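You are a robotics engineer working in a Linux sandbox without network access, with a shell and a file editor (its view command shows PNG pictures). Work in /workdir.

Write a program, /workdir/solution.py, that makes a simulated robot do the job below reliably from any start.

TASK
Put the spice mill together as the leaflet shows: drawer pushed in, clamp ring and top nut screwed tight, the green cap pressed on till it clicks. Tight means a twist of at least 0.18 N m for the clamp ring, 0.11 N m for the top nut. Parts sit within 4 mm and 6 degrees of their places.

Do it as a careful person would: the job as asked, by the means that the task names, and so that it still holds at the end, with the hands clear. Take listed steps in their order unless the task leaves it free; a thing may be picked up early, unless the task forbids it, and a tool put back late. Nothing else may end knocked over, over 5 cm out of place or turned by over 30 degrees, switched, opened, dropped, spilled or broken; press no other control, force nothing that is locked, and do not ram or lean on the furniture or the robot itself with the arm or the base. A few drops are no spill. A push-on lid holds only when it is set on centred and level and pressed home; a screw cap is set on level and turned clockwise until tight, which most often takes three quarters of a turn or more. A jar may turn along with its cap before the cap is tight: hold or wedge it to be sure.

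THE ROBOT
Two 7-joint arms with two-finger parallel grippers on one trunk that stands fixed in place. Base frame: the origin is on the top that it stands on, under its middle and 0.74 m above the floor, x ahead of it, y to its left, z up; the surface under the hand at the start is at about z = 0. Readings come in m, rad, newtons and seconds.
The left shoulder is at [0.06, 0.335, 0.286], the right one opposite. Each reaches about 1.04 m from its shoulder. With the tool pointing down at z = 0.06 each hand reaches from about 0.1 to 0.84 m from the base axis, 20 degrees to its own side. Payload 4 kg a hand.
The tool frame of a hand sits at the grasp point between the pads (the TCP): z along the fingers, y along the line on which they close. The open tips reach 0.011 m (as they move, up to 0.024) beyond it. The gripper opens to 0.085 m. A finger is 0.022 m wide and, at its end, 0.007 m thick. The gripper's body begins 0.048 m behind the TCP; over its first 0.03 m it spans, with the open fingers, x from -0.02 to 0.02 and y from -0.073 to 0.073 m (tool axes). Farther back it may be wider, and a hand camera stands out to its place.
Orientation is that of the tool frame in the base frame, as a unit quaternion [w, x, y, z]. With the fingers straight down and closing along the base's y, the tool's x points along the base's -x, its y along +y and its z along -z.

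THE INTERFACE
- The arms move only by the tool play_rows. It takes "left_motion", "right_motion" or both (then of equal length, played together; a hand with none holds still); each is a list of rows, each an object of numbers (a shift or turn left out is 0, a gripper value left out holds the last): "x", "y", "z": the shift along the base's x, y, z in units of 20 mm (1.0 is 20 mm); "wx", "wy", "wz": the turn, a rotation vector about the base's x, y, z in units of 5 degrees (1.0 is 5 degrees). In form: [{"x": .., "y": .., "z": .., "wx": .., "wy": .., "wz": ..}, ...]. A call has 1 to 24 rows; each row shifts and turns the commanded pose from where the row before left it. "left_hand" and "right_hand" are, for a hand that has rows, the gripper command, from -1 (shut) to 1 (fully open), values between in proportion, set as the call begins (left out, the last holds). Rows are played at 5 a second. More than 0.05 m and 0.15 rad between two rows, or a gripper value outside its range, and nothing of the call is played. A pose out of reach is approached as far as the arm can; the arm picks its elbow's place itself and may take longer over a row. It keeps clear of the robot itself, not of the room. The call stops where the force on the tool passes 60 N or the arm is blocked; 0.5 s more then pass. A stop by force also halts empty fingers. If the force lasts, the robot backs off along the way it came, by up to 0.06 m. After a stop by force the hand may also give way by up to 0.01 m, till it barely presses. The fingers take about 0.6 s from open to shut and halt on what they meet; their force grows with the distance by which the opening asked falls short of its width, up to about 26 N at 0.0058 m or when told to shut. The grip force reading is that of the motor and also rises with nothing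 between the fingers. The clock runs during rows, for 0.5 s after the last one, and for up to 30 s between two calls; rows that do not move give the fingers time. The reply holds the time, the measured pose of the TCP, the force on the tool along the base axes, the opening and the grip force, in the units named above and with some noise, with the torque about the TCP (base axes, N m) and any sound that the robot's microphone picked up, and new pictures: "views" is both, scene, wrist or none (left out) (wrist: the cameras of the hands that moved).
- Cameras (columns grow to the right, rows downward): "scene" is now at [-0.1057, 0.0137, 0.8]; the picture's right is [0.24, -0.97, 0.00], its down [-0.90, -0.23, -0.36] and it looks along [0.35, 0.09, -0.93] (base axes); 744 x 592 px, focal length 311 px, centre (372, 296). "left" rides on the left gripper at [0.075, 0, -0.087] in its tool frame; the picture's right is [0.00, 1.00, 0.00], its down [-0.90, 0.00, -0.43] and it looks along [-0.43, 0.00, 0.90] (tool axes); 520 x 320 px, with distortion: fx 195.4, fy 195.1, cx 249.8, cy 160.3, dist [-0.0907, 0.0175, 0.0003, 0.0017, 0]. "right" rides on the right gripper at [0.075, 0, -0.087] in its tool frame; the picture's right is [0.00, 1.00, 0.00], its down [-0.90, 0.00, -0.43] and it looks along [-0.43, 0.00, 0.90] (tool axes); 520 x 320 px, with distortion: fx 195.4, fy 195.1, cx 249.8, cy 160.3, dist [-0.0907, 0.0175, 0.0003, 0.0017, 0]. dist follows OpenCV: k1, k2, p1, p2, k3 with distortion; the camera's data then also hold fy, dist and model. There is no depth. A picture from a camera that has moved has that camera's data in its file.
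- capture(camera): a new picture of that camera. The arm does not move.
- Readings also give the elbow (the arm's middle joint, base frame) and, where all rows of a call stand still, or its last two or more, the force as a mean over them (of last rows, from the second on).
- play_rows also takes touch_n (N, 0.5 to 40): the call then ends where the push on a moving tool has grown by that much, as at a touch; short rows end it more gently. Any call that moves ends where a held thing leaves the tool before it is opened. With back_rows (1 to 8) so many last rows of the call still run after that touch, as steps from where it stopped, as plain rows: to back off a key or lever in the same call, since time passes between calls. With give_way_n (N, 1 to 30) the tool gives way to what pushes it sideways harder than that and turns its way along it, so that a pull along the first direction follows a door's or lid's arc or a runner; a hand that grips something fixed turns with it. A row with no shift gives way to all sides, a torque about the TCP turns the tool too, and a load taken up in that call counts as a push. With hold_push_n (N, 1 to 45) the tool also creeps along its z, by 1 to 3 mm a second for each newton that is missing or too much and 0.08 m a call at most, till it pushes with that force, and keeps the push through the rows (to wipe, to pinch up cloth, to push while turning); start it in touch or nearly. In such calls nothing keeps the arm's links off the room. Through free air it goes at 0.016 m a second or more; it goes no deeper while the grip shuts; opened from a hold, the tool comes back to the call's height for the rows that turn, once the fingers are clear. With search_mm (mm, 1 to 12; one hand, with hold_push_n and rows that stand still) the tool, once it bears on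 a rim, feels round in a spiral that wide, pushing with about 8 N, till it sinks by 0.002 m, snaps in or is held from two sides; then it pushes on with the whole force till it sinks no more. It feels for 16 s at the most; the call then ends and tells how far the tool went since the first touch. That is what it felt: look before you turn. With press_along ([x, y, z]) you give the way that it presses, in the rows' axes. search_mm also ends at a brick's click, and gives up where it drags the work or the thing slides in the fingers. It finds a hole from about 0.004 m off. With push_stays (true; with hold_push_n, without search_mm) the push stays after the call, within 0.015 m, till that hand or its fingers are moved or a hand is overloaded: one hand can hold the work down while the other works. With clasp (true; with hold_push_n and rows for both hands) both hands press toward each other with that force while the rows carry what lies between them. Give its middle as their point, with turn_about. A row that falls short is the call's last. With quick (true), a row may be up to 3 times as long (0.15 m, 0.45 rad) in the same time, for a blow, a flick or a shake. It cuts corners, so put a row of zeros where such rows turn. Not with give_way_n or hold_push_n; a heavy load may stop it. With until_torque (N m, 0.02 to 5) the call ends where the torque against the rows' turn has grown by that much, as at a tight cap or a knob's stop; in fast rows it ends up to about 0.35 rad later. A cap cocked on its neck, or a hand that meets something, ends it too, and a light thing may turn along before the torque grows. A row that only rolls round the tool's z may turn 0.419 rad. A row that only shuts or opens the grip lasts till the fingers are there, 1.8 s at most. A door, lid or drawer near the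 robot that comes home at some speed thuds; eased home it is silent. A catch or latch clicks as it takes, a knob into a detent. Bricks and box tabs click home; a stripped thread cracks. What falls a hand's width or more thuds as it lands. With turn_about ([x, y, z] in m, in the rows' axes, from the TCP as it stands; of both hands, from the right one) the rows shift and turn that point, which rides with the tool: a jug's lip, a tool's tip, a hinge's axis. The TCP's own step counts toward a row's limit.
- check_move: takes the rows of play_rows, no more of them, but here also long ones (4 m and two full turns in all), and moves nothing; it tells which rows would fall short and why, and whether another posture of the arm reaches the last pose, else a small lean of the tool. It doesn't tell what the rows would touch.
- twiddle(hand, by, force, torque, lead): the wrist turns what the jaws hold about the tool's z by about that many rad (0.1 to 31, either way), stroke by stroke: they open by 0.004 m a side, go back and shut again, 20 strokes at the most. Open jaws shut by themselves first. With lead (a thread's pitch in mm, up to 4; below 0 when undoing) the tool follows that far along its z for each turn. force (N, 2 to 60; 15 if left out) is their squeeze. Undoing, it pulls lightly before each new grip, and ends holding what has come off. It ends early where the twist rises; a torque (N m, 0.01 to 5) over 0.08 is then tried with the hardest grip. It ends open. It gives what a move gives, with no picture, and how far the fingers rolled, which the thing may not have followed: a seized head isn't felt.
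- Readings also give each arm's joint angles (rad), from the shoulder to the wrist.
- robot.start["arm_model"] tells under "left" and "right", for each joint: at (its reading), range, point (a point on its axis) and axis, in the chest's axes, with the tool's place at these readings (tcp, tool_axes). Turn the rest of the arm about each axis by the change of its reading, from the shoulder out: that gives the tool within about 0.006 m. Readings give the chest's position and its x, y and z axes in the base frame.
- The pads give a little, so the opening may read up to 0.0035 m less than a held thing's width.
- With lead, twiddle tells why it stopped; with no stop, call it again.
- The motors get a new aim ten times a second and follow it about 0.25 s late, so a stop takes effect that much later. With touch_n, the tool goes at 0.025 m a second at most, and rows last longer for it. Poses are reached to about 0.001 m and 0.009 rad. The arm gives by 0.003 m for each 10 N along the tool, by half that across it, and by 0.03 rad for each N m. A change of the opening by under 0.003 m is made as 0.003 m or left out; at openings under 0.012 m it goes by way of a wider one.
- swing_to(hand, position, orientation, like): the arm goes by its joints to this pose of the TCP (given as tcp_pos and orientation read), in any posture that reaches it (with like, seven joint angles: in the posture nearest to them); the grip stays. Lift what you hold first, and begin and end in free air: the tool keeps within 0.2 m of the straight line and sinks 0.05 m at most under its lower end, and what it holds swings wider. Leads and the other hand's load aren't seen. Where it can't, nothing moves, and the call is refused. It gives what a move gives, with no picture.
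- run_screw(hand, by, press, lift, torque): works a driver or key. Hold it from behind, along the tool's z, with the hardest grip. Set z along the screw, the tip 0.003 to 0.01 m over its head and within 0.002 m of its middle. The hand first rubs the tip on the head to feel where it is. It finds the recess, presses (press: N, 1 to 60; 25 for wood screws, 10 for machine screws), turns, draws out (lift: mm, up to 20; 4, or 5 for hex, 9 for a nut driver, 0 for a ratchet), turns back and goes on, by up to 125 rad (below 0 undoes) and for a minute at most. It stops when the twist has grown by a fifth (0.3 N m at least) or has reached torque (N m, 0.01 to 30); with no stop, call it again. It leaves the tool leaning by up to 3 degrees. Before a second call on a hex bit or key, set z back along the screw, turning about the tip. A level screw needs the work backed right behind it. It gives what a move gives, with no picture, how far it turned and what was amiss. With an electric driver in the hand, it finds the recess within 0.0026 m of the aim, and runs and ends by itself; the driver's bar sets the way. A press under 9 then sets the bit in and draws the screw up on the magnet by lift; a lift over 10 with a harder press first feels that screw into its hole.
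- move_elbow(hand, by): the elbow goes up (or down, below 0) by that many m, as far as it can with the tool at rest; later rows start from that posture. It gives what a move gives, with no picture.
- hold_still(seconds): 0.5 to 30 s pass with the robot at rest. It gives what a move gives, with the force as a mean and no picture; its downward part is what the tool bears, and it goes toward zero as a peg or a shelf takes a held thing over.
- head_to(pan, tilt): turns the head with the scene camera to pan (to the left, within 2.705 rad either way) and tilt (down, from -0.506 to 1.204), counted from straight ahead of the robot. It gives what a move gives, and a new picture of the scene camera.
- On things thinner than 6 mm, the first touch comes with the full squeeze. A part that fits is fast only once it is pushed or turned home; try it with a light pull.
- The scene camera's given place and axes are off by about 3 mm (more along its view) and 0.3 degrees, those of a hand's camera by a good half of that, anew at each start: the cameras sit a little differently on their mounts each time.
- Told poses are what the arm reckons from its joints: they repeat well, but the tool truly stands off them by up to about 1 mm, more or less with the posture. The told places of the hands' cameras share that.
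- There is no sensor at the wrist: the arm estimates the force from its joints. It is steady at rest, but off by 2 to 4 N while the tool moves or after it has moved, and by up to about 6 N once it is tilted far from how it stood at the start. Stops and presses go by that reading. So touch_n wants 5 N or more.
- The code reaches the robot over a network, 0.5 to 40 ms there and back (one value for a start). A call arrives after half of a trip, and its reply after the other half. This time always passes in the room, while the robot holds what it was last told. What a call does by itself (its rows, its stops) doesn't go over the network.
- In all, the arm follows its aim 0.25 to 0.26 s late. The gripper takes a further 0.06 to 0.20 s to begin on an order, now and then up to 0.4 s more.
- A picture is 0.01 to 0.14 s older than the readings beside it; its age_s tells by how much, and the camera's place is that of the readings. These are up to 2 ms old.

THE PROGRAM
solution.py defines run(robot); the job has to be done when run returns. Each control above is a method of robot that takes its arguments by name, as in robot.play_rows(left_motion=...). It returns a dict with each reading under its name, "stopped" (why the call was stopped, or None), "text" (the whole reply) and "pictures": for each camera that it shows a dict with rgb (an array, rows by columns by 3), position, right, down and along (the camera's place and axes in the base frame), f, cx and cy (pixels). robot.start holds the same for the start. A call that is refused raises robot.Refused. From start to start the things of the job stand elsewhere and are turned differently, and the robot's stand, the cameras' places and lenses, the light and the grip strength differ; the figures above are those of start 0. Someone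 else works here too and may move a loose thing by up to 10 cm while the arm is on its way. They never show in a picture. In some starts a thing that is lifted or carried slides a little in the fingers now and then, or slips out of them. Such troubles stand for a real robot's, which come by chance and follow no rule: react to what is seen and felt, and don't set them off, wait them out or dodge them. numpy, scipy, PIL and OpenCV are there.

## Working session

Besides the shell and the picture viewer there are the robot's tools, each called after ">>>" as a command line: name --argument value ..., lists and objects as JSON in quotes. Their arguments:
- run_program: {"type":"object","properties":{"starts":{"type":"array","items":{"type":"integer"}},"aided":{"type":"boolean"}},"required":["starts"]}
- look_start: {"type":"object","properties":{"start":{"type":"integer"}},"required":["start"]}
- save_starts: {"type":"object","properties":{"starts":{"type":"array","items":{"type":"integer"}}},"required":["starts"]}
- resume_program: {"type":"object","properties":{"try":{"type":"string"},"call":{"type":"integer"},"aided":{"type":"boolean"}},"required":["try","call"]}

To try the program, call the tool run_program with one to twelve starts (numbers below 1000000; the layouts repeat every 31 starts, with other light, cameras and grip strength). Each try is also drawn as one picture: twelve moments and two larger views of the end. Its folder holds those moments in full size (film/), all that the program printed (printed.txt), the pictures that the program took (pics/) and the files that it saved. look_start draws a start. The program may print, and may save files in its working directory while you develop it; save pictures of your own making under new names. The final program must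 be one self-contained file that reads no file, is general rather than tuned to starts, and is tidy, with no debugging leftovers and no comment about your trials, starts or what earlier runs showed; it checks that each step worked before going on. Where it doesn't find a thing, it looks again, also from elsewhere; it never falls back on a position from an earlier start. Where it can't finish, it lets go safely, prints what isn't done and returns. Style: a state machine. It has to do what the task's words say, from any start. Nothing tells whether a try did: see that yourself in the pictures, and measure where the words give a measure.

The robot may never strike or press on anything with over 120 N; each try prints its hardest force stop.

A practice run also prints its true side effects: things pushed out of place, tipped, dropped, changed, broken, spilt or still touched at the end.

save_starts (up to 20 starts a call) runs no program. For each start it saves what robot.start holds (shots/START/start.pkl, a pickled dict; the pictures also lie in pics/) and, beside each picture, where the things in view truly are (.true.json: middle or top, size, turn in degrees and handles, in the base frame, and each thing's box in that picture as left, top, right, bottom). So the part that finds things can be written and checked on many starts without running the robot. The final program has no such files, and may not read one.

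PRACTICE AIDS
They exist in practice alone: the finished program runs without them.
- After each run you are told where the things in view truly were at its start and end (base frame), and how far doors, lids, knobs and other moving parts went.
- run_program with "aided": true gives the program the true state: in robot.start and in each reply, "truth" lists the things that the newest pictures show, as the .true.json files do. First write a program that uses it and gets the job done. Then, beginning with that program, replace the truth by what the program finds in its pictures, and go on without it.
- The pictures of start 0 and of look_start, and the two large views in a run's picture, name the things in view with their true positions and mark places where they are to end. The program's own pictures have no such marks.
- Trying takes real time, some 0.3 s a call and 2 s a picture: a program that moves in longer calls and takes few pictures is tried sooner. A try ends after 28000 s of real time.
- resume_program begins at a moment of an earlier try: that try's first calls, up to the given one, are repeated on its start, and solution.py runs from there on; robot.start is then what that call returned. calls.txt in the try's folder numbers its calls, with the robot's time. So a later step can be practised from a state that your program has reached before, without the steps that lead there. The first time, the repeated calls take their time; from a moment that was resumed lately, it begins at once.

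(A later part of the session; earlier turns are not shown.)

```bash
cd /workdir && ls && wc -l src/*.py && cat src/j_fit.py
```

```text
bak
both
cases.pkl
dbg.py
dev.py
ds.py
dv1.py
ex.py
ex1.py
ex2.py
ex3.py
ex4.py
ex5.py
ex6.py
ex7.py
ex8.py
exlib.py
fake.py
fitdim.py
kin0.py
lib0.py
mk
pics
runs
rv.py
sharp.py
shots
show.py
solution.py
src
start0
sub.py
sv.py
t.py
t2.py
t3.py
t4.py
t5.py
tab.py
tc.py
tp.py
tp2.py
tsv.py
v1.py
vis0.py
worlds
   253 src/a_geom.py
   130 src/b_parts.py
   268 src/c_view.py
   238 src/e_arm.py
   470 src/f_plan.py
   273 src/g_find.py
    58 src/h_move.py
   257 src/i_scout.py
   436 src/j_fit.py
   123 src/k_job.py
  2506 total


# ----------------------------------------------------------------------------
# Handling parts and fitting them (heights of a fit are given in mm above the seat)
# ----------------------------------------------------------------------------

THREAD_TRAVEL = 6
LIFT = 0.035
HOLD_MARGIN = 0.12


class Fitter(Scout):
    """Takes parts, moves them and puts them on the mill."""

    def __init__(self, robot):
        super().__init__(robot)
        self.doubts = []

    # ---- taking and setting down ----

    def close_on(self, grasp):
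        """Closes a hand on a part; draws it back again if the part is not there."""
        hand, part = grasp.hand, grasp.part
        tool = grasp.tool(part.pose)
        self.travel(hand, tool.shifted(-Planner.APPROACH * tool.z), grasp.opening)
        if self.advance(hand, tool) < 2.5 * MM and not self.rig.grip(hand, 0) and grasp.held:
            grasp.hold = grasp.hold.shifted(((hand.pose.inv @ part.pose).p - grasp.hold.p) * [1, 0, 1])
            return True
        self.back_off(hand, grasp.opening)
        return False

    def lift(self, grasp):
        grasp.hand.load = grasp
        if grasp.part is self.world.in_holder:
            self.world.in_holder = None
        self.slide(grasp.hand, grasp.hand.aim.shifted(LIFT * EZ))

    def see_hold(self, grasp, view):
        """Finds where a part sits between the fingers while it still stands; False if that is far from the aim."""
        part = grasp.part
        prior = freedom((2, 0.3, 0.2), (1 if grasp.handle.width < 7 else 0.1, 0.1, 0.1 if part.round else 2))
        fit = find_shape(part.shape, view.masked([]), [grasp.hold], grid(1, 12, 0, 0), prior, view.tool, margin=HOLD_MARGIN)
        astray = (fit.pose.p - grasp.hold.p) * EX
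        if fit.support < PART_SEEN:
            return True
        if length(astray) > 3.5 * MM:
            return False
        trust = min(0.6, 2 * (fit.support - PART_SEEN))
        grasp.hold = fit.pose.shifted((trust - 1) * astray)
        return True

    def see_slide(self, grasp, view):
        """Notes it if a part has slid down between the fingers, or sags."""
        part, hold, pads = grasp.part, grasp.hold, tip_reach(grasp.width) * EZ
        lever = level(hold(part.shape.middle))
        poses, prior, least = [hold], freedom((0.1, 0.3, 3), 0.1), 2.5 * MM
        if length(lever) > 0.012:
            poses = [hold.turned(about(np.cross(lever, EZ), sag), pads) for sag in range(-2, 13, 2)]
            prior, least = freedom((0.5, 0.5, 3), (3, 3, 0.1 if part.round else 1)), 1.5 * MM
        shifts = grid(1, 0, 0, 8) + 4 * MM * EZ
        fit = find_shape(part.shape, view.masked([]), poses, shifts, prior, view.tool, margin=HOLD_MARGIN)
        moved = np.linalg.norm(fit.pose(part.shape.points) - hold(part.shape.points), axis=1).max()
        if fit.support >= PART_SEEN and moved > least:
            grasp.hold = fit.pose

    def pick(self, part, goals=None):
        """Lifts a part in a grasp that it can be fitted with; stands it on a free spot first where that is needed."""
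        doubted = False
        for _ in range(7):
            self.inspect(part)
            grasp = None
            if part.pose.tilt < 2 or part is self.world.in_holder:
                grasp, _ = self.planner.choose(part, part.fitting_handles, [0], goals)
            if grasp is None:
                self.restage(part)
            elif self.close_on(grasp):
                if self.see_hold(grasp, self.look(grasp.hand, part)) or doubted:
                    self.lift(grasp)
                    return grasp
                self.back_off(grasp.hand, grasp.opening)
                doubted = True
        raise Mishap('the %s cannot be picked up' % part.name)

    def set_down(self, hand, goal):
        grasp = hand.load
        tool = grasp.tool(goal)
        self.travel(hand, tool.shifted(0.025 * EZ))
        if self.advance(hand, tool.shifted(-2 * MM * EZ), 7, 3 * MM) > 12 * MM:
            raise Mishap('something lies where the %s was to go' % grasp.part.name)
        hand.load = None
        if grasp.part.name == 'spindle':
            self.world.in_holder = grasp.part
        self.world.note(grasp.part, goal)
        self.back_off(hand, grasp.opening)

    def move_part(self, part, goals):
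        """Moves a part to one of the poses that `goals(grasp)` lists; clears a neighbour if there is no room."""
        for _ in range(4):
            grasp, goal = self.planner.choose(part, part.handles, PITCHES, goals)
            if grasp is None:
                self.clear_round(part)
            elif self.close_on(grasp):
                self.lift(grasp)
                self.set_down(grasp.hand, goal)
                return
            self.inspect(part)
        raise Mishap('the %s cannot be moved' % part.name)

    def clear_round(self, part):
        """Moves the nearest loose part that can be taken away from this one."""
        world = self.world
        gaps = {other: gap_between(part.shape, part.pose, other.shape, other.pose, 0.06) for other in world.parts.values()
                if other.pose and not other.fitted and other not in (part, world.box, world.in_holder)}
        for other in sorted((other for other in gaps if gaps[other] < 0.06), key=gaps.get):
            self.inspect(other)
            grasp, goal = self.planner.choose(other, other.handles, PITCHES, self.planner.stagings(other))
            if grasp and self.close_on(grasp):
                self.lift(grasp)
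                self.set_down(grasp.hand, goal)
                return
        raise Mishap('no grasp gets at the ' + part.name)

    def restage(self, part):
        self.move_part(part, self.planner.stagings(part))

    def put_back(self, hand):
        """Takes what a hand holds clear of the mill and sets it down."""
        grasp, world = hand.load, self.world
        part, pose = grasp.part, hand.aim @ grasp.hold
        if world.box.pose and length(level(pose(part.shape.middle) - world.box.pose.p)) < 0.12:
            rise = world.mill_top() + 0.015 - pose(part.shape.points)[:, 2].min()
            self.slide(hand, hand.aim.shifted(max(rise, 0.01) * EZ), stride=0.008)
        goal = self.planner.easiest(grasp, self.planner.stagings(part)(grasp))
        if goal is None:
            raise Mishap('there is no room to set the %s down' % part.name)
        self.set_down(hand, goal)

    def withdraw(self):
        """Empties both hands safely and parks them."""
        for hand in sorted(self.rig.hands, key=lambda hand: hand.load is not None):
            if hand.load and not hand.load.held:
                hand.load.part.pose, hand.load = None, None
            if hand.load:
                self.put_back(hand)
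            elif self.world.way_room(hand, [hand.pose], hand.opening) < 0.02:
                self.back_off(hand, hand.opening + 8 * MM)
            self.park(hand)

    # ---- the box and its drawer ----

    def place_box(self):
        """Has the box stand flat where both hands can work on it, and measures the cameras against it."""
        world, box = self.world, self.world.box
        self.inspect(box)
        self.find_front()
        site, blockers = self.planner.site()
        world.reserved = [(MILL_ROOM, site), (DRAWER_ROOM, site)]
        for part in blockers:
            self.inspect(part)
            self.restage(part)
        if site is not box.pose:
            self.move_part(box, lambda grasp: [(0, site)])
        for hand in self.rig.hands:
            self.calibrate(hand)
        box.fitted = True

    def insert_drawer(self):
        """Sets the drawer most of the way into the box."""
        world, drawer = self.world, self.world.parts['drawer']

        def before_box(out, rise):
            return world.seat(drawer) @ Pose([0, -out, rise * MM])

        grasp = self.pick(drawer, lambda grasp: [(0, before_box(DRAWER_OUT, 0))])
        hand = grasp.hand
        self.hover(grasp, lambda: grasp.tool(before_box(DRAWER_OUT, 70)))
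        for rise in (3, 6, 0.5, 3):
            self.hover(grasp, lambda: grasp.tool(before_box(DRAWER_OUT, rise)))
            start = grasp.tool(before_box(DRAWER_OUT, rise))
            self.slide(hand, start)
            self.advance(hand, grasp.tool(before_box(DRAWER_LEFT, rise)))
            self.see_mill(self.look(hand))
            if length(hand.pose(grasp.hold.p) - before_box(DRAWER_LEFT, rise).p) < 0.012:
                drawer.pose, drawer.fitted, hand.load = before_box(DRAWER_LEFT, 0), True, None
                self.back_off(hand, grasp.opening)
                return
            self.slide(hand, start)
        world.box.fitted = False
        raise Mishap('the drawer does not go into the box')

    def drawer_gap(self):
        """How far the drawer stands out."""
        world, drawer, views = self.world, self.world.parts['drawer'], []
        for _ in range(3):
            box = world.box.pose
            views.append(self.look_at(drawer, box([0, -0.05, 0.04]), 0.06, EZ - 0.7 * box.R[:, 1], views))
            if self.see_mill(views[-1]) and self.see_seated(views[-1], drawer):
                return -world.seat(drawer).inv(drawer.pose.p)[1]
        raise Mishap('the drawer is not to be seen')

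    def push_drawer(self):
        """Pushes the drawer home by its knob."""
        for _ in range(4):
            gap = self.drawer_gap()
            if gap < 1.5 * MM:
                self.world.reserved = [(MILL_ROOM, self.world.box.pose)]
                return
            hand, start = self.planner.drawer_push(gap + 0.012)
            inward = self.world.box.pose.R[:, 1]
            self.travel(hand, start.shifted(0.03 * EZ), 0)
            if self.advance(hand, start) < 3 * MM:
                self.slide(hand, start.shifted((gap + 0.0135) * inward), stride=0.004)
                self.slide(hand, hand.aim.shifted(-0.015 * inward))
            self.back_off(hand, 0)
        raise Mishap('the drawer does not shut')

    # ---- parts that go on from above ----

    def hover(self, grasp, place):
        """Holds a part at `place()`, which goes by the mill, and sees both from there."""
        world, hand = self.world, grasp.hand
        for _ in range(4):
            self.travel(hand, place())
            if not grasp.held:
                raise Mishap('the %s slipped out of the fingers' % grasp.part.name)
            view = self.look(hand)
            if self.see_mill(view):
                for part in (world.parts['lid'], world.parts['crank']):
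                    if part.fitted:
                        self.see_seated(view, part)
                self.see_slide(grasp, view)
                if length(place().p - hand.aim.p) < 0.012:
                    return
            else:
                self.find_mill()
        raise Mishap('the mill does not stay in sight')

    def aim(self, grasp, entry):
        """Brings a part just over where it first may touch the mill; gives the tool's pose with the part seated."""
        world, hand, spin = self.world, grasp.hand, self.planner.spin(grasp)

        def seated():
            return grasp.tool(Pose(world.seat(grasp.part).p, spin))

        self.hover(grasp, lambda: lookout(seated(), entry))
        for height in (entry + 12, entry + 4):
            self.slide(hand, seated().shifted(height * MM * EZ))
        return seated()

    def put_on(self, part, entry, slack=3.5, rest=0, twist=0):
        """Lowers a part till it bears within `slack` of `rest`; gives the hand, which still holds it."""
        grasp = self.pick(part)
        hand = grasp.hand
        for dabs in (6, 15, 30):
            seated = self.aim(grasp, entry)
            if self.feel_in(hand, seated.shifted(rest * MM * EZ), slack * MM, twist, dabs):
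                return hand
            self.slide(hand, hand.aim.shifted((seated.p[2] + (entry + 12) * MM - hand.aim.p[2]) * EZ), stride=0.008)
        part.misses += 1
        raise Mishap('the %s does not go on' % part.name)

    def feel_in(self, hand, goal, slack, twist, dabs):
        """Lowers the load till it bears near the goal, and feels round for the hole wherever it bears earlier."""
        beyond = 4 * MM
        for _ in range(8):
            short = self.advance(hand, Pose([*hand.aim.p[:2], goal.p[2] - beyond], hand.aim.R), 5, 1.5 * MM) - beyond
            if short < MM - beyond:
                before = self.world.box.pose
                return self.see_mill(self.look(hand)) and length(self.world.box.pose.p - before.p) < 3 * MM
            if short < slack:
                return True
            if not self.peck(hand, goal, twist, dabs):
                break
        return False

    def peck(self, hand, seat, twist, dabs):
        """Dabs the load on a rim, each time where the hole is now likeliest, till it sinks."""
        steps = np.arange(-20, 21) * 0.2 * MM
        places = np.stack(np.meshgrid(steps, steps), -1)
        chance = (1 + ((places / [MM, 0.7 * MM]) ** 2).sum(-1) / 4) ** -3
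        rim, place, lag = hand.pose.p[2], np.zeros(2), level(hand.aim.p - hand.pose.p)
        axis = (seat @ hand.load.hold).p

        def pose(height, degrees):
            tool = Pose(level(seat([*place, 0])) + (rim + height * MM) * EZ, seat.R)
            return tool.turned(about(EZ, degrees), axis + tool.p - seat.p).shifted(lag)

        for k in range(dabs):
            turns = np.linspace(-twist, twist, 2 * twist // 7 + 1) * (-1) ** k
            lifted = hand.aim.shifted((rim + 2 * MM - hand.aim.p[2]) * EZ)
            way = [lifted] * 2 + hand.straight(lifted, pose(2.5, turns[0])) + [pose(2.5, turns[0]), pose(-0.5, turns[0])]
            expect_no_stop(self.rig.play({hand: way + [pose(-2.5, degrees) for degrees in turns]}))
            if hand.pose.p[2] < rim - 1.5 * MM:
                return True
            lagging = level(hand.aim.p - hand.pose.p)
            tried = place + (seat.R.T @ (lag - lagging))[:2]
            lag = (lag + lagging) / 2
            chance *= 1 - 0.9 * np.exp(-(np.linalg.norm(places - tried, axis=-1) / (0.55 * MM)) ** 4)
            place = places.reshape(-1, 2)[np.argmax(ndimage.gaussian_filter(chance, 1.8))]
        return False

    def settle(self, hand):
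        """Counts what a hand holds as seated on the mill."""
        grasp, hand.load = hand.load, None
        grasp.part.pose = Pose(self.world.seat(grasp.part).p, about(EZ, (hand.pose @ grasp.hold).yaw))
        grasp.part.fitted = True
        return grasp

    def leave(self, hand, part, opening):
        """Lets go of a part on the mill and makes sure by sight that it stays there."""
        world = self.world
        self.back_off(hand, opening, 0.03)
        tool = hand.aim if abs(hand.roll(hand.aim)) < 120 else Pose(hand.aim.p, hand.unrolled(hand.aim.p, -EZ))
        self.travel(hand, lookout(tool, max(0.0, world.mill_top() - tool.p[2]) / MM + 20))
        view = self.look(hand)
        for _ in range(2):
            if self.see_mill(view) and self.see_seated(view, part):
                return
            view = self.look_at(part, radius=0.06, unlike=[view])
        seat, part.pose, part.fitted = part.pose, None, False
        self.survey(CLEAR)
        if part.pose:
            raise Mishap('the %s came off the mill' % part.name)
        part.pose, part.fitted = seat, True
        self.doubts.append('the %s was felt to go on, but could not be seen on its seat' % part.name)

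    def fit(self, part, **heights):
        hand = self.put_on(part, **heights)
        self.leave(hand, part, self.settle(hand).opening)

    def press_on(self, part, entry):
        """Presses a part home till it clicks."""
        snaps = self.rig.snaps
        hand = self.put_on(part, entry, rest=1)
        for force in (14, 6, 6):
            if self.rig.snaps == snaps and hand.force[2] < 24:
                self.advance(hand, hand.aim.shifted(-(force + 1) * MM * EZ), force, MM)
        self.slide(hand, hand.aim.shifted((hand.pose.p[2] - hand.aim.p[2]) * EZ), stride=0.005)
        if self.rig.snaps == snaps:
            part.misses += 1
            raise Mishap('the %s does not click' % part.name)
        self.leave(hand, part, self.settle(hand).opening)

    # ---- screwing ----

    def screwing_hand(self, part):
        """The hand that is round a part on the mill's axis: the one that brought it, if the other can brace the mill."""
        cranked = self.world.parts['crank'].fitted
        for hand in self.rig.hands:
            if hand.load:
                opening = self.settle(hand).opening
                if cranked:
                    self.see_crank(self.look(hand))
                if self.planner.stop(self.rig.other(hand), part):
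                    return hand
                self.back_off(hand, opening)
        view = self.find_mill()
        if cranked:
            self.see_crank(view)
        hand = min(self.rig.hands, key=lambda hand: length(hand.shoulder - part.middle)
                   + (self.planner.stop(self.rig.other(hand), part) is None))
        tool = self.planner.over(hand, part).shifted(THREAD_TRAVEL / 2 * MM * EZ)
        self.travel(hand, tool.shifted(Planner.APPROACH * EZ), part.handles[0].width * MM + SPARE)
        if self.advance(hand, tool) > 3 * MM:
            raise Mishap('the fingers do not get round the ' + part.name)
        return hand

    def brace(self, hand, part):
        """Puts a hand's shut fingers in the way of the box or the crank, which would turn along with the part."""
        tool = self.planner.stop(hand, part)
        if tool:
            self.travel(hand, tool.shifted(-Planner.APPROACH * tool.z), 0, alone=False)
            if self.advance(hand, tool, 8) > 3 * MM:
                self.slide(hand, hand.aim.shifted(-2 * MM * tool.z))

    def tighten(self, part, lead, torque):
        """Screws a part down till the twist has twice reached this torque at the end of its thread."""
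        hand = self.screwing_hand(part)
        other, axis = self.rig.other(hand), hand.pose.p
        self.brace(other, part)
        thread, tight = 2 * np.pi * THREAD_TRAVEL / lead, 0
        while tight < 2 and part.screwed < thread + 12:
            reply = self.rig.twiddle(hand, by=3 if tight else 9, force=20, torque=torque, lead=lead)
            part.screwed += abs(reply['fingers rolled'])
            if reply['stopped'] and 'torque asked' not in reply['stopped']:
                raise Mishap(reply['stopped'])
            tight = tight + 1 if reply['stopped'] else 0
            self.slide(hand, Pose([*axis[:2], hand.aim.p[2]], frame(-EZ, hand.aim.R[:, 0])))
        if not other.resting:
            self.back_off(other, 0)
        if tight < 2 or part.screwed < 0.7 * thread:
            self.unscrew(hand, part, lead)
            raise Mishap('the %s does not run down its thread' % part.name)
        self.leave(hand, part, part.handles[0].width * MM + SPARE)

    def unscrew(self, hand, part, lead):
        """Takes a part off its thread again and keeps it in the fingers."""
        handle, left = part.handles[0], part.screwed + 3
        while left > 1:
            rolled = abs(self.rig.twiddle(hand, by=-min(left, 12), force=20, lead=-lead)['fingers rolled'])
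            left = 0 if hand.opening < handle.width * MM + 2 * MM or rolled < 1 else left - rolled
        expect_no_stop(self.rig.grip(hand, 0))
        part.fitted, part.screwed = False, 0.0
        hand.load = Grasp(part, handle, hand, plain_hold(handle, frame(-EZ, EX)), 0, handle.width * MM + SPARE)

    # ---- the crank's place ----

    def crank_error(self):
        """How far the crank has to turn to point as the leaflet shows it."""
        world, crank, views = self.world, self.world.parts['crank'], []
        for _ in range(3):
            views.append(self.look_at(crank, world.seat(crank).p, 0.07, unlike=views))
            if self.see_mill(views[-1]) and self.see_crank(views[-1]):
                return wrap(world.box.pose.yaw - world.crank_bearing())
        raise Mishap('the crank is not to be seen')

    def turn_crank(self):
        """Leads the crank round by its knob, loosely between the fingers, and centres it by shutting them."""
        width = self.world.parts['knob'].handles[0].width * MM
        for _ in range(5):
            error = self.crank_error()
            if abs(error) < 1.7:
                return
            hand, way = self.planner.crank_way(error)
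            self.travel(hand, way[0].shifted(Planner.APPROACH * EZ), width + 0.012)
            if self.advance(hand, way[0]) < 3 * MM:
                expect_no_stop(self.rig.play({hand: way}, {hand: width + 4 * MM}))
                expect_no_stop(self.rig.grip(hand, width - MM))
                self.world.turn_crank(way[-1].yaw - way[0].yaw)
            self.back_off(hand, width + 0.012)
        raise Mishap('the crank does not stay in its place')


def lookout(tool, height):
    """A pose from which the hand's camera sees what was between the fingers, from 30 mm over this height."""
    return tool.shifted((height + 30) * MM * EZ - 0.035 * unit(level(tool.R[:, 0])))
```

```bash
cd /workdir && cat src/k_job.py
```

```text
# ----------------------------------------------------------------------------
# The job
# ----------------------------------------------------------------------------

MOST_MISHAPS_IN_A_STATE, MOST_MISHAPS = 5, 14


class State(Enum):
    SURVEY = 'find the parts'
    BOX = 'stand the box ready'
    DRAWER = 'put the drawer in'
    PUSH_DRAWER = 'push the drawer home'
    BURR_RING = 'put the burr ring in'
    CLAMP_RING = 'set the clamp ring on'
    TIGHTEN_CLAMP_RING = 'screw the clamp ring tight'
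    SPINDLE = 'put the spindle in'
    HOPPER = 'put the hopper on'
    LID = 'put the lid on'
    THRUST_WASHER = 'put the thrust washer on'
    CRANK = 'put the crank on'
    LOCK_COLLAR = 'put the lock collar on'
    TOP_NUT = 'set the top nut on'
    TIGHTEN_TOP_NUT = 'screw the top nut tight'
    KNOB = 'put the knob on'
    CAP = 'press the cap on'
    TURN_CRANK = 'turn the crank to its place'
    CHECK = 'check the finished mill'
    RECOVER = 'recover'
    DONE = 'done'
    FAILED = 'failed'


class Job(Fitter):
    """The state machine. A state that meets a mishap leads to RECOVER, which goes back to the first open step."""

    def __init__(self, robot):
        super().__init__(robot)
        self.errors = (Mishap, robot.Refused)
        self.steps = {
            State.SURVEY: self.find_everything,
            State.BOX: self.place_box,
            State.DRAWER: self.insert_drawer,
            State.PUSH_DRAWER: self.push_drawer,
            State.BURR_RING: lambda: self.fit(self.part_of(State.BURR_RING), entry=16, rest=8),
            State.CLAMP_RING: lambda: self.put_on(self.part_of(State.CLAMP_RING), entry=12, rest=THREAD_TRAVEL),
            State.TIGHTEN_CLAMP_RING: lambda: self.tighten(self.part_of(State.CLAMP_RING), lead=2, torque=0.28),
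            State.SPINDLE: lambda: self.fit(self.part_of(State.SPINDLE), entry=36, slack=6),
            State.HOPPER: lambda: self.fit(self.part_of(State.HOPPER), entry=105),
            State.LID: lambda: self.fit(self.part_of(State.LID), entry=60),
            State.THRUST_WASHER: lambda: self.fit(self.part_of(State.THRUST_WASHER), entry=36, slack=5),
            State.CRANK: lambda: self.fit(self.part_of(State.CRANK), entry=27, slack=7, twist=32),
            State.LOCK_COLLAR: lambda: self.fit(self.part_of(State.LOCK_COLLAR), entry=16, slack=8),
            State.TOP_NUT: lambda: self.put_on(self.part_of(State.TOP_NUT), entry=12, rest=THREAD_TRAVEL),
            State.TIGHTEN_TOP_NUT: lambda: self.tighten(self.part_of(State.TOP_NUT), lead=1, torque=0.17),
            State.KNOB: lambda: self.fit(self.part_of(State.KNOB), entry=36, slack=20),
            State.CAP: lambda: self.press_on(self.part_of(State.CAP), entry=10),
            State.TURN_CRANK: self.turn_crank,
            State.CHECK: self.check,
        }
        self.open = list(self.steps)
        self.mishaps = dict.fromkeys(State, 0)

    def part_of(self, state):
        """The part that a state puts on, if any."""
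        return self.world.parts.get(state.name.lower().replace('_', ' '))

    def find_everything(self):
        for hand in self.rig.hands:
            self.park(hand)
        self.find_room()
        self.survey()

    def check(self):
        if self.drawer_gap() > 3.5 * MM:
            self.doubts.append('the drawer has not stayed shut')
        self.withdraw()

    def recover(self):
        """Frees the hands, reopens the steps of parts that are not on the mill, and finds the loose parts again."""
        self.withdraw()
        undone = [state for state in self.steps if self.part_of(state) and not self.part_of(state).fitted]
        self.open = [state for state in self.steps if state in self.open or state in undone]
        if State.SURVEY not in self.open:
            self.survey()

    def next_state(self, state):
        """Does what a state asks for and gives the state that follows."""
        try:
            if state is State.RECOVER:
                self.recover()
            else:
                self.steps[state]()
                self.open.remove(state)
            return self.open[0] if self.open else State.DONE
        except self.errors as error:
            print('Mishap (%s): %s' % (state.value, error))
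            self.mishaps[state] += 1
            spent = self.mishaps[state] >= MOST_MISHAPS_IN_A_STATE or sum(self.mishaps.values()) >= MOST_MISHAPS
            return State.FAILED if spent else State.RECOVER

    def give_up(self):
        try:
            self.withdraw()
        except self.errors as error:
            print('The hands could not be cleared: %s' % error)
        print('Not done: ' + '; '.join(state.value for state in self.open))

    def run(self):
        state = State.SURVEY
        while state not in (State.DONE, State.FAILED):
            state = self.next_state(state)
        if state is State.FAILED:
            self.give_up()
        else:
            print('The mill is put together.')
        for doubt in self.doubts:
            print('Unsure: ' + doubt)


def run(robot):
    Job(robot).run()
```

```bash
cd /workdir && cat src/e_arm.py src/h_move.py dbg.py; cat mk
```

```text
# ----------------------------------------------------------------------------
# The arms
# ----------------------------------------------------------------------------

UPPER_ARM, FOREARM, WRIST_TO_TCP = 0.421, 0.314, 0.3095
WIDEST = 0.085
MOUNT = Pose([0.075, 0, -0.087], frame([-0.43, 0, 0.9], EY))
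OUT_OF_REACH = 'a pose was out of reach'


def tip_reach(opening):
    """How far the fingertips stand beyond the TCP at this opening."""
    return np.sqrt(0.05715 ** 2 - (opening / 2 - 0.0055) ** 2) - 0.0326


@functools.lru_cache(maxsize=None)
def gripper_shape(millimetres):
    half, tip = millimetres / 2, tip_reach(millimetres * MM) / MM
    blocks = [Block((-22, 22), (-38, 38), (-90, -56)), Block((-42, 42), (-42, 42), (-265, -92)),
              Block((42, 92), (-16, 16), (-120, -73)), Block((42, 77), (-49, 49), (-174, -126)),
              Block((-55, -22), (-20, 20), (-126, -82)), Block((-52, 52), (-52, 52), (-350, -265))]
    for side in (1, -1):
        blocks += [Block((-11, 11), (side * half, side * (half + 7)), (tip - 37.5, tip)),
                   Block((-9, 9), (side * (half + 7), side * (half + 14)), (tip - 38, tip - 5)),
                   Block((-20, 20), (side * (half / 2 + 5), side * (half + 31)), (-50, tip - 38)),
                   Block((-20, 20), (side * 8, side * max(half + 31, 62)), (-92, -50))]
    return Shape(*blocks)


def gripper(opening):
    """The hand with its wrist and camera, in the tool's frame."""
    return gripper_shape(int(round(min(opening, WIDEST) / MM)))


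def rolling_gripper(opening):
    """The room that the hand takes as it rolls about its fingers' axis."""
    drums = {(np.hypot(*np.abs(block.span[:2]).max(1)) / MM, *block.span[2] / MM) for block in gripper(opening).solids}
    return Shape(*[Lathe([(0, low), (radius, low), (radius, high), (0, high)]) for radius, low, high in drums])


class Hand:
    """One arm: its latest readings, the pose that it was told, and what it can reach."""

    def __init__(self, name, start):
        self.name = name
        self.side = 1 if name == 'left' else -1
        self.shoulder = np.add(start['arm_model'][name]['point'][1], start['chest position'])
        self.mount = MOUNT
        self.white = None
        self.load = None
        self.read(start)
        self.aim, self.sure = self.pose, True
        aside = level(self.shoulder) + 0.36 * heading(70 * self.side) + 0.33 * EZ
        self.rest = Pose(aside, self.unrolled(aside, -EZ) @ about(EZ, 40 * self.side))

    @property
    def resting(self):
        return length(self.aim.p - self.rest.p) < 0.02

    def read(self, reply):
        w, x, y, z = reply[self.name + '_orientation']
        self.pose = Pose(reply[self.name + '_tcp_pos'], Rotation.from_quat([x, y, z, w]).as_matrix())
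        self.force = np.array(reply[self.name + '_contact_force'])
        self.moment = np.array(reply[self.name + '_moment'])
        self.opening = reply[self.name + '_opening']
        self.joints = np.array(reply[self.name + '_joint angles'])
        self.elbow = np.array(reply[self.name + '_elbow'])

    def posture(self, p, z):
        """Elbow, wrist and the elbow's axis for a tool at p pointing along z, with the elbow up."""
        wrist = p - WRIST_TO_TCP * z
        span = np.linalg.norm(wrist - self.shoulder)
        out = (wrist - self.shoulder) / span
        hinge = unit(np.cross(EZ, out))
        run = (UPPER_ARM ** 2 - FOREARM ** 2 + span ** 2) / (2 * span)
        rise = np.sqrt(max(UPPER_ARM ** 2 - run ** 2, 0))
        return self.shoulder + run * out + rise * np.cross(out, hinge), wrist, hinge

    def links(self, pose):
        """Points along the arm, from the shoulder to the gripper's root."""
        elbow, wrist, _ = self.posture(pose.p, pose.z)
        joints = self.shoulder, elbow, wrist, pose.p - 0.2 * pose.z
        return np.vstack([np.linspace(a, b, 8) for a, b in zip(joints, joints[1:])])

    def unrolled(self, p, z):
        """The tool's orientation with the wrist in the middle of its roll."""
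        elbow, wrist, hinge = self.posture(p, z)
        y = -swung(wrist - elbow, z) @ hinge
        return np.column_stack([np.cross(y, z), y, z])

    def roll(self, pose):
        return bearing(self.unrolled(pose.p, pose.z).T @ pose.R[:, 0])

    def plain_joints(self, pose):
        """About the joint angles that reach a pose with the elbow up."""
        elbow, wrist, hinge = self.posture(pose.p, pose.z)
        upper, fore = elbow - self.shoulder, wrist - elbow
        return np.radians([-self.side * bearing(wrist - self.shoulder), 90 - bearing([upper @ np.cross(hinge, EZ), upper[2]]),
                           0, angle(upper, fore), 0, angle(fore, pose.z), self.side * self.roll(pose)])

    def strain(self, pose, roll=True):
        """How near a pose is to the arm's limits: 0 is easy, over 1 is out of reach."""
        elbow, wrist, hinge = self.posture(pose.p, pose.z)
        span = np.linalg.norm(wrist - self.shoulder)
        outward = wrist - self.shoulder
        if np.hypot(*outward[:2]) < 0.12 or abs(bearing(outward)) > 125:
            return 2.0
        by_mast = (-self.side * bearing(outward) - 72) / 22 if self.side * wrist[1] < 0.14 else 0
        return max(0.0, (0.30 - span) / 0.047, (span - 0.64) / 0.07, by_mast,
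                   (angle(wrist - elbow, pose.z) - 90) / 20, (abs(self.roll(pose)) - 100) / 42 if roll else 0)

    def straight(self, start, end, stride=0.045, sweep=0.14):
        """Poses on the straight way from start to end, one for each row."""
        spin = turn_between(start.R, end.R)
        n = int(np.ceil(max(np.linalg.norm(end.p - start.p) / stride, np.linalg.norm(spin) / sweep, 1e-3)))
        return [Pose(start.p + (end.p - start.p) * k / n, turn(spin * k / n) @ start.R) for k in range(1, n + 1)]

    def across(self, start, end):
        """Poses from start to end that go round the shoulder and keep the wrist within its roll."""
        joint = self.side * np.degrees(self.joints[6])
        first, last = self.roll(start), self.roll(end)
        if abs(first) > 145:
            first = joint + wrap(first - joint)
        lean = turn_between(np.eye(3), swung(start.z, end.z))
        ends = [level(pose.p - WRIST_TO_TCP * pose.z - self.shoulder) for pose in (start, end)]
        radii, bearings = [length(end) for end in ends], [bearing(end) for end in ends]
        chord = np.linalg.norm(np.linspace(*ends, 20), axis=1)
        circling = chord.min() < min(*radii, 0.27) - 0.01 or abs(bearings[1] - bearings[0]) > 180

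        def at(s):
            z = turn(lean * s) @ start.z
            p = start.p + (end.p - start.p) * s
            if circling:
                radius = np.interp(s, (0, 1), radii) - max(0.0, np.mean(radii) - 0.3) * np.sin(np.pi * s)
                p = level(self.shoulder + WRIST_TO_TCP * z) + radius * heading(np.interp(s, (0, 1), bearings)) + p[2] * EZ
            return Pose(p, self.unrolled(p, z) @ about(EZ, first + (last - first) * s))

        count = len(self.straight(start, end))
        for _ in range(5):
            way = [at(k / count) for k in range(1, count + 1)]
            excess = max(max(length(b.p - a.p) / 0.048, length(turn_between(a.R, b.R)) / 0.147)
                         for a, b in zip([start] + way, way))
            if excess < 1:
                break
            count = int(count * min(excess, 2.5)) + 1
        return way


class Rig:
    """The robot's two arms and its cameras."""

    def __init__(self, robot):
        self.robot = robot
        self.left, self.right = self.hands = Hand('left', robot.start), Hand('right', robot.start)
        self.reply = robot.start
        self.middle = (self.left.shoulder + self.right.shoulder) / 2
        self.snaps = 0

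    def other(self, hand):
        return self.right if hand is self.left else self.left

    def take(self, reply):
        self.reply = reply
        self.snaps += 'snap' in reply['text']
        for hand in self.hands:
            hand.read(reply)
        return reply

    def play(self, ways, grips=None, **options):
        """Takes each hand through its list of poses; gives the reason if it was stopped."""
        count = max(len(way) for way in ways.values())
        for first in range(0, count, 24):
            call = dict(options)
            for hand, way in ways.items():
                rows = []
                for k in range(first, min(first + 24, count)):
                    pose = way[min(k, len(way) - 1)]
                    step = np.concatenate([(pose.p - hand.aim.p) / 0.02,
                                           turn_between(hand.aim.R, pose.R) / np.radians(5)])
                    rows.append(dict(zip(('x', 'y', 'z', 'wx', 'wy', 'wz'), np.round(step, 6).tolist())))
                    hand.aim = pose
                call[hand.name + '_motion'] = rows
                if grips and grips.get(hand) is not None and first == 0:
                    call[hand.name + '_hand'] = float(np.clip(2 * grips[hand] / WIDEST - 1, -1, 1))
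            reply = self.take(self.robot.play_rows(**call))
            stopped = reply['stopped'] or (OUT_OF_REACH if 'out of reach' in reply['text'] else None)
            yielding = 'hold_push_n' in options or 'give_way_n' in options
            for hand in ways:
                if stopped or yielding:
                    hand.aim, hand.sure = hand.pose, False
            if stopped:
                return stopped
        return None

    def move(self, hand, pose, grip=None, stride=0.045, sweep=0.14, **options):
        return self.play({hand: hand.straight(hand.aim, pose, stride, sweep)}, {hand: grip}, **options)

    def touch(self, hand, goal, force, stride=0.005):
        """Goes straight toward the goal till the push grows by this force; gives the reason of any other stop."""
        start, way = hand.aim, unit(goal.p - hand.aim.p)
        stopped = self.move(hand, goal, stride=stride, touch_n=force)
        if stopped and 'as much as was asked' in stopped:
            hand.aim = Pose(start.p + way * (way @ (hand.pose.p - start.p)), goal.R)
            return None
        return stopped

    def swing(self, hand, pose):
        """Brings the arm to a nearby pose with its elbow up; where its joints find no way, it keeps its posture."""
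        x, y, z, w = Rotation.from_matrix(pose.R).as_quat()
        try:
            reply = self.take(self.robot.swing_to(hand=hand.name, position=pose.p.tolist(), orientation=[w, x, y, z],
                                                  like=hand.plain_joints(pose).tolist()))
        except self.robot.Refused:
            return self.move(hand, pose)
        hand.aim, hand.sure = (hand.pose, False) if reply['stopped'] else (pose, True)
        return reply['stopped']

    def twiddle(self, hand, **options):
        reply = self.take(self.robot.twiddle(hand=hand.name, **options))
        hand.aim, hand.sure = hand.pose, False
        return reply

    def grip(self, hand, opening):
        return self.play({hand: [hand.aim]}, {hand: opening})

    def look(self, hand):
        """A picture from a hand's camera, with the hand's own fingers masked."""
        picture = self.take(self.robot.play_rows(**{hand.name + '_motion': [{}]}, views='wrist'))['pictures'][hand.name]
        tool = Pose(hand.pose.p, told_camera(picture).R @ MOUNT.R.T)
        view = View(picture, tool @ hand.mount)
        view.tool, view.white = tool, hand.white
        return view.masked([tool(block.corners) for block in gripper(hand.opening).solids if block.span[2, 1] > -0.065])

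    def overview(self, pan):
        """A picture from the head's camera, turned by so many degrees."""
        return View(self.take(self.robot.head_to(pan=float(np.radians(pan)), tilt=1.2))['pictures']['scene'])


# ----------------------------------------------------------------------------
# Moving the hands
# ----------------------------------------------------------------------------


def expect_no_stop(stopped):
    if stopped:
        raise Mishap(stopped)


class Mover:
    """Takes the hands from place to place."""

    def __init__(self, robot):
        self.rig = Rig(robot)
        self.world = World(self.rig)
        self.planner = Planner(self.world)

    def park(self, hand):
        if not hand.resting:
            self.travel(hand, hand.rest, alone=False)

    def travel(self, hand, goal, opening=None, alone=True):
        """Takes a hand to the goal by a free way, with the other one parked unless it is needed where it is."""
        if alone:
            self.park(self.rig.other(hand))
        if opening is not None and opening < hand.opening - 0.01:
            expect_no_stop(self.rig.grip(hand, opening))
        way = self.world.route(hand, goal, max(hand.opening, opening or 0))
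        if way is None:
            raise Mishap('there is no free way for the %s hand' % hand.name)
        stopped = self.rig.play({hand: way}, {hand: opening})
        roomy = self.world.way_room(hand, [hand.pose, goal], hand.opening) >= 0.02
        if not (roomy and stopped == OUT_OF_REACH and length(goal.p - hand.pose.p) < 0.06):
            expect_no_stop(stopped)
        if roomy and ((abs(hand.joints[2]) > 0.5 and goal is not hand.rest) or not hand.sure):
            expect_no_stop(self.rig.swing(hand, goal))
        if length(hand.pose.p - goal.p) > 4 * MM:
            expect_no_stop(self.rig.grip(hand, opening))
        if length(hand.pose.p - goal.p) > 4 * MM or length(turn_between(hand.pose.R, goal.R)) > 0.04:
            hand.aim, hand.sure = hand.pose, False
            raise Mishap('the %s hand fell short of its goal' % hand.name)

    def slide(self, hand, goal, opening=None, stride=0.015):
        expect_no_stop(self.rig.move(hand, goal, opening, stride))

    def advance(self, hand, goal, force=10, stride=0.005):
        """Goes straight to the goal or till something is touched; gives how far short it ended."""
        way = unit(goal.p - hand.aim.p)
        expect_no_stop(self.rig.touch(hand, goal, force, stride))
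        return float((goal.p - hand.pose.p) @ way)

    def back_off(self, hand, opening, distance=Planner.APPROACH):
        """Opens the fingers and draws them back along themselves."""
        expect_no_stop(self.rig.grip(hand, opening))
        self.slide(hand, hand.aim.shifted(-distance * hand.aim.z))


# ---- development only ----
import pickle, time, os, re, traceback
np.set_printoptions(precision=1, suppress=True, linewidth=200)
NAMES = {'box': 'spice mill box', 'drawer': 'mill drawer', 'spindle': 'mill spindle', 'hopper': 'mill hopper', 'lid': 'hopper lid', 'crank': 'mill crank', 'knob': 'crank knob', 'cap': 'knob cap'}
def save(name, obj): pickle.dump(obj, open(name + '.pkl', 'wb'))
def pp(p): return None if p is None else (p.p, p.R)
def up(t): return None if t is None else Pose(*t)
def log(*a):
    with open('log.txt', 'a') as f: print(*a, file=f)
class Spy:
    def __init__(self, robot):
        self.r = robot; self.n = 0; self.t0 = time.time(); self.T = {}; self.Refused = robot.Refused; self.start = dict(robot.start); self.note(robot.start); self.last = robot.start
    def note(self, o):
        for t in o.get('truth') or []: self.T[t['name']] = t
    def __getattr__(self, k):
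        def f(**a):
            o = getattr(self.r, k)(**a); self.n += 1; self.note(o); self.last = o
            with open('joints.txt', 'a') as out:
                for h in ('left', 'right'):
                    if h + '_motion' in a or a.get('hand') == h:
                        print(self.n, o['time'], int(time.time() - self.t0), k[:4], h[0], len(a.get(h + '_motion', ())), np.array(o[h + '_tcp_pos']) * 1e3, np.round(np.degrees(o[h + '_joint angles'])).astype(int), np.array(o[h + '_contact_force']), o[h + '_opening'], self.said()[:150], file=out)
            s = self.said()
            if s and 'as much as was asked' not in s and k != 'head_to' or 'heard' in s: log('  #%d said:' % self.n, s[:200])
            return o
        return f
    def truth(self, name): return self.T.get(NAMES.get(name, name))
    def said(self):
        return ' | '.join(l for l in self.last['text'].splitlines() if not re.match(r'(left|right)_|(left|right) joints allow|chest|head pan|time:|truth|picture|stops so far', l))[:600]
def snapshot(w):
    s = w.rig.robot; W = w.world
    return dict(n=s.n, T=dict(s.T), arm_model=s.start['arm_model'], board=pp(W.board), fixtures={k: pp(v[1]) for k, v in W.fixtures.items()},
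        clutter=W.clutter and [b.span for b in W.clutter.solids], reserved=[pp(r[1]) for r in W.reserved], in_holder=bool(W.in_holder), open=[x.name for x in w.open],
        parts={k: (pp(p.pose), p.fitted, p.screwed) for k, p in W.parts.items()},
        hands={h.name: (pp(h.mount), pp(h.aim), h.white, h.load and (h.load.part.name, h.load.part.handles.index(h.load.handle), pp(h.load.hold), h.load.pitch, h.load.opening), pp(h.pose), h.opening) for h in w.rig.hands})
def revive(w, d):
    W = w.world; W.board = up(d['board'])
    for k, v in d['fixtures'].items(): W.fixtures[k] = ({'leaflet': LEAFLET, 'holder': HOLDER}.get(k, POST), up(v))
    W.clutter = d['clutter'] and Shape(*[Block(*(s / MM)) for s in d['clutter']]); W.reserved = list(zip((MILL_ROOM, DRAWER_ROOM), map(up, d['reserved']))); W.in_holder = W.parts['spindle'] if d['in_holder'] else None; W.holder = W.fixtures.get('holder', [0, None])[1]
    for k, (p, f, sc) in d['parts'].items(): W.parts[k].pose = up(p); W.parts[k].fitted = f; W.parts[k].screwed = sc
    for h in w.rig.hands:
        m, a, h.white, l, pose, h.opening = d['hands'][h.name]; h.mount = up(m); h.aim = up(a); h.pose = up(pose); h.load = None
        if l: p = W.parts[l[0]]; h.load = Grasp(p, p.handles[l[1]], h, up(l[2]), l[3], l[4])
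    w.open = [State[x] for x in d['open']]
def resumed(robot, path):
    d = pickle.load(open(path, 'rb')); s = Spy(robot); s.start['arm_model'] = d['arm_model']; s.n = d['n']; s.T = {**d['T'], **s.T}
    w = Dev(s); revive(w, d); return w
class Dev(Job):
    stop_at = None; skip = ()
    def __init__(w, robot):
        Job.__init__(w, robot); w.s = robot; look = w.rig.look; w.depth = 0
        def kept(hand):
            v = look(hand); v.n = w.s.n
            save('v%03d' % w.s.n, dict(rgb=np.clip(v.rgb * 64, 0, 65535).astype(np.uint16), camera=pp(v.camera), tool=pp(v.tool), focal=v.focal, centre=v.centre, dist=v.dist, clear=np.packbits(v.clear), hand=hand.name, world=snapshot(w)))
            return v
        w.rig.look = kept
    def err(w, part, pose=None):
        t = w.s.truth(part.name); pose = pose or part.pose
        if pose is None: return 'LOST'
        own = 'at %s tilt %d' % (np.round(pose(part.shape.middle) * 1e3).astype(int), round(pose.tilt))
        if not t: return own
        return own + '/%d err %s%s' % (t['tilt'], (pose(part.shape.middle) - t['centre']) * 1e3, '' if part.round else ' yaw %.1f' % wrap(pose.yaw - t['yaw']))
    def say(w, *a): log('  #%d t%d' % (w.s.n, w.rig.reply['time']), *a)
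    def next_state(w, state):
        if state.name == w.stop_at: return State.DONE
        if state.name in w.skip:
            h = next(h for h in w.rig.hands if h.load); g = w.settle(h); g.part.pose = g.part.pose.shifted(0.006 * EZ); w.leave(h, g.part, g.opening); w.open.remove(state); return w.open[0]
        save('mark_%03d_%s' % (w.s.n, state.name), snapshot(w)); log('STATE', state.name, 'call', w.s.n, 't', w.rig.reply['time'], 'real', int(time.time() - w.s.t0))
        n = sum(w.mishaps.values()); nxt = Job.next_state(w, state)
        if sum(w.mishaps.values()) > n: log('MISHAP in', state.name, 'call', w.s.n)
        return nxt
    def tighten(w, part, **k):
        real = w.rig.twiddle
        if SHORT and part.name == 'top nut':
            def short(hand, **o):
                r = dict(real(hand, **{**o, 'by': 1.5})); r['fingers rolled'] = 20; r['stopped'] = r['stopped'] or 'torque asked'
                part.pose = Pose(w.world.seat(part).p + 0.0055 * EZ, part.pose.R); return r
            w.rig.twiddle = short
        try: Job.tighten(w, part, **k)
        finally: w.rig.twiddle = real
    def survey(w, *a):
        Job.survey(w, *a)
        for p in w.world.parts.values():
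            if not p.fitted: log('    ', p.name, w.err(p))
    def inspect(w, p):
        FITS.clear()
        try: Job.inspect(w, p)
        finally: w.say('inspect', p.name, w.err(p), 'q', ' '.join(FITS))
    def find_front(w): Job.find_front(w); w.say('front', w.err(w.world.box))
    def calibrate(w, h): Job.calibrate(w, h); w.say('calib', h.name, (h.mount.p - MOUNT.p) * 1e3, w.err(w.world.box))
    def close_on(w, g):
        r = Job.close_on(w, g); w.say('close_on', g.part.name, g.hand.name, 'pitch', g.pitch, 'open %.0f' % (g.opening * 1e3), 'now %.1f' % (g.hand.opening * 1e3), r); return r
    def set_down(w, h, goal):
        p = h.load.part; Job.set_down(w, h, goal); w.say('set_down', p.name, np.round(p.middle * 1e3), 'tilt %d' % p.pose.tilt)
    def see_hold(w, g, v, *a):
        m = g.part.shape.middle; b = g.hold; FITS.clear(); r = Job.see_hold(w, g, v, *a)
        w.say('hold', g.part.name, r, 'seen', (LAST[0].pose(m) - b(m))[:1] * 1e3, 'change', (g.hold(m) - b(m)) * 1e3, np.degrees(turn_between(b.R, g.hold.R)), FITS, w.err(g.part, v.tool @ g.hold)); return r
    def see_slide(w, g, v):
        m = g.part.shape.middle; b = g.hold; FITS.clear(); Job.see_slide(w, g, v)
        w.say('slide', g.part.name, 'change' if b is not g.hold else 'kept', (LAST[0].pose(m) - b(m)) * 1e3, np.degrees(turn_between(b.R, LAST[0].pose.R)), FITS, w.err(g.part, v.tool @ g.hold))
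    def brace(w, h, p): Job.brace(w, h, p); w.say('brace', h.name, w.world.box.pose.inv(h.pose.p) * 1e3, h.pose.z, 'F', h.force)
    def see_mill(w, v):
        b = w.world.box.pose; FITS.clear(); r = Job.see_mill(w, v); w.say('mill', r, FITS, 'moved', (w.world.box.pose.p - b.p)[:2] * 1e3, w.err(w.world.box)); return r
    def see_fitted(w, v, p, *a):
        FITS.clear(); r = Job.see_fitted(w, v, p, *a); w.say('seated', p.name, r, FITS, w.err(p)); return r
    def feel_in(w, h, goal, *a):
        r = Job.feel_in(w, h, goal, *a); w.say('feel_in', r, goal.inv(h.pose.p) * [1e3, 1e3, -1e3], 'F', h.force); return r
    def peck(w, h, seat, *a):
        n = w.s.n; z = h.pose.p[2] - seat.p[2]; r = Job.peck(w, h, seat, *a); w.say('peck', r, 'at %.1f' % (z * 1e3), 'x', w.s.n - n, seat.inv(h.pose.p)[:2] * 1e3); return r
FITS = []; LAST = [0]
def _spy():
    global find_shape
    fs, best, init = find_shape, Search.closely, Mishap.__init__
    def find_shape(*a, **k): f = LAST[0] = fs(*a, **k); FITS.append('%.2f/%d' % (f.support, f.samples)); return f
    def b(self, spots): f, l = best(self, spots); FITS.append('%.2f(t%d,b%d,L%d)' % (f.support, round(f.pose.tilt), bearing(f.pose.z), l)); return f, l
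    Search.closely = b
    def i(self, *a): init(self, *a); log('  RAISE', *a)
    Mishap.__init__ = i
_spy()
def run(robot):
    w = Dev(Spy(robot)); w.stop_at = STOP; w.skip = SKIP; go(w)
def go(w):
    state = w.open[0]
    while state not in (State.DONE, State.FAILED): state = w.next_state(state)
    if state is State.FAILED: w.give_up()
    log('END', state.name, w.doubts, 't', w.rig.reply['time'], 'real', int(time.time() - w.s.t0)); print(state.name, w.doubts)
STOP = None; SKIP = (); SHORT = False
#!/bin/sh
# mk            -> clean final program;  mk dev "python lines" -> with logging
cd /workdir
if [ "$1" = dev ]; then (cat src/[a-y]_*.py dbg.py; echo "$2") > solution.py; else cat src/[a-y]_*.py > solution.py; fi
python3 -c "import ast;ast.parse(open('solution.py').read())"; python3 -m pyflakes solution.py 2>/dev/null | head
```

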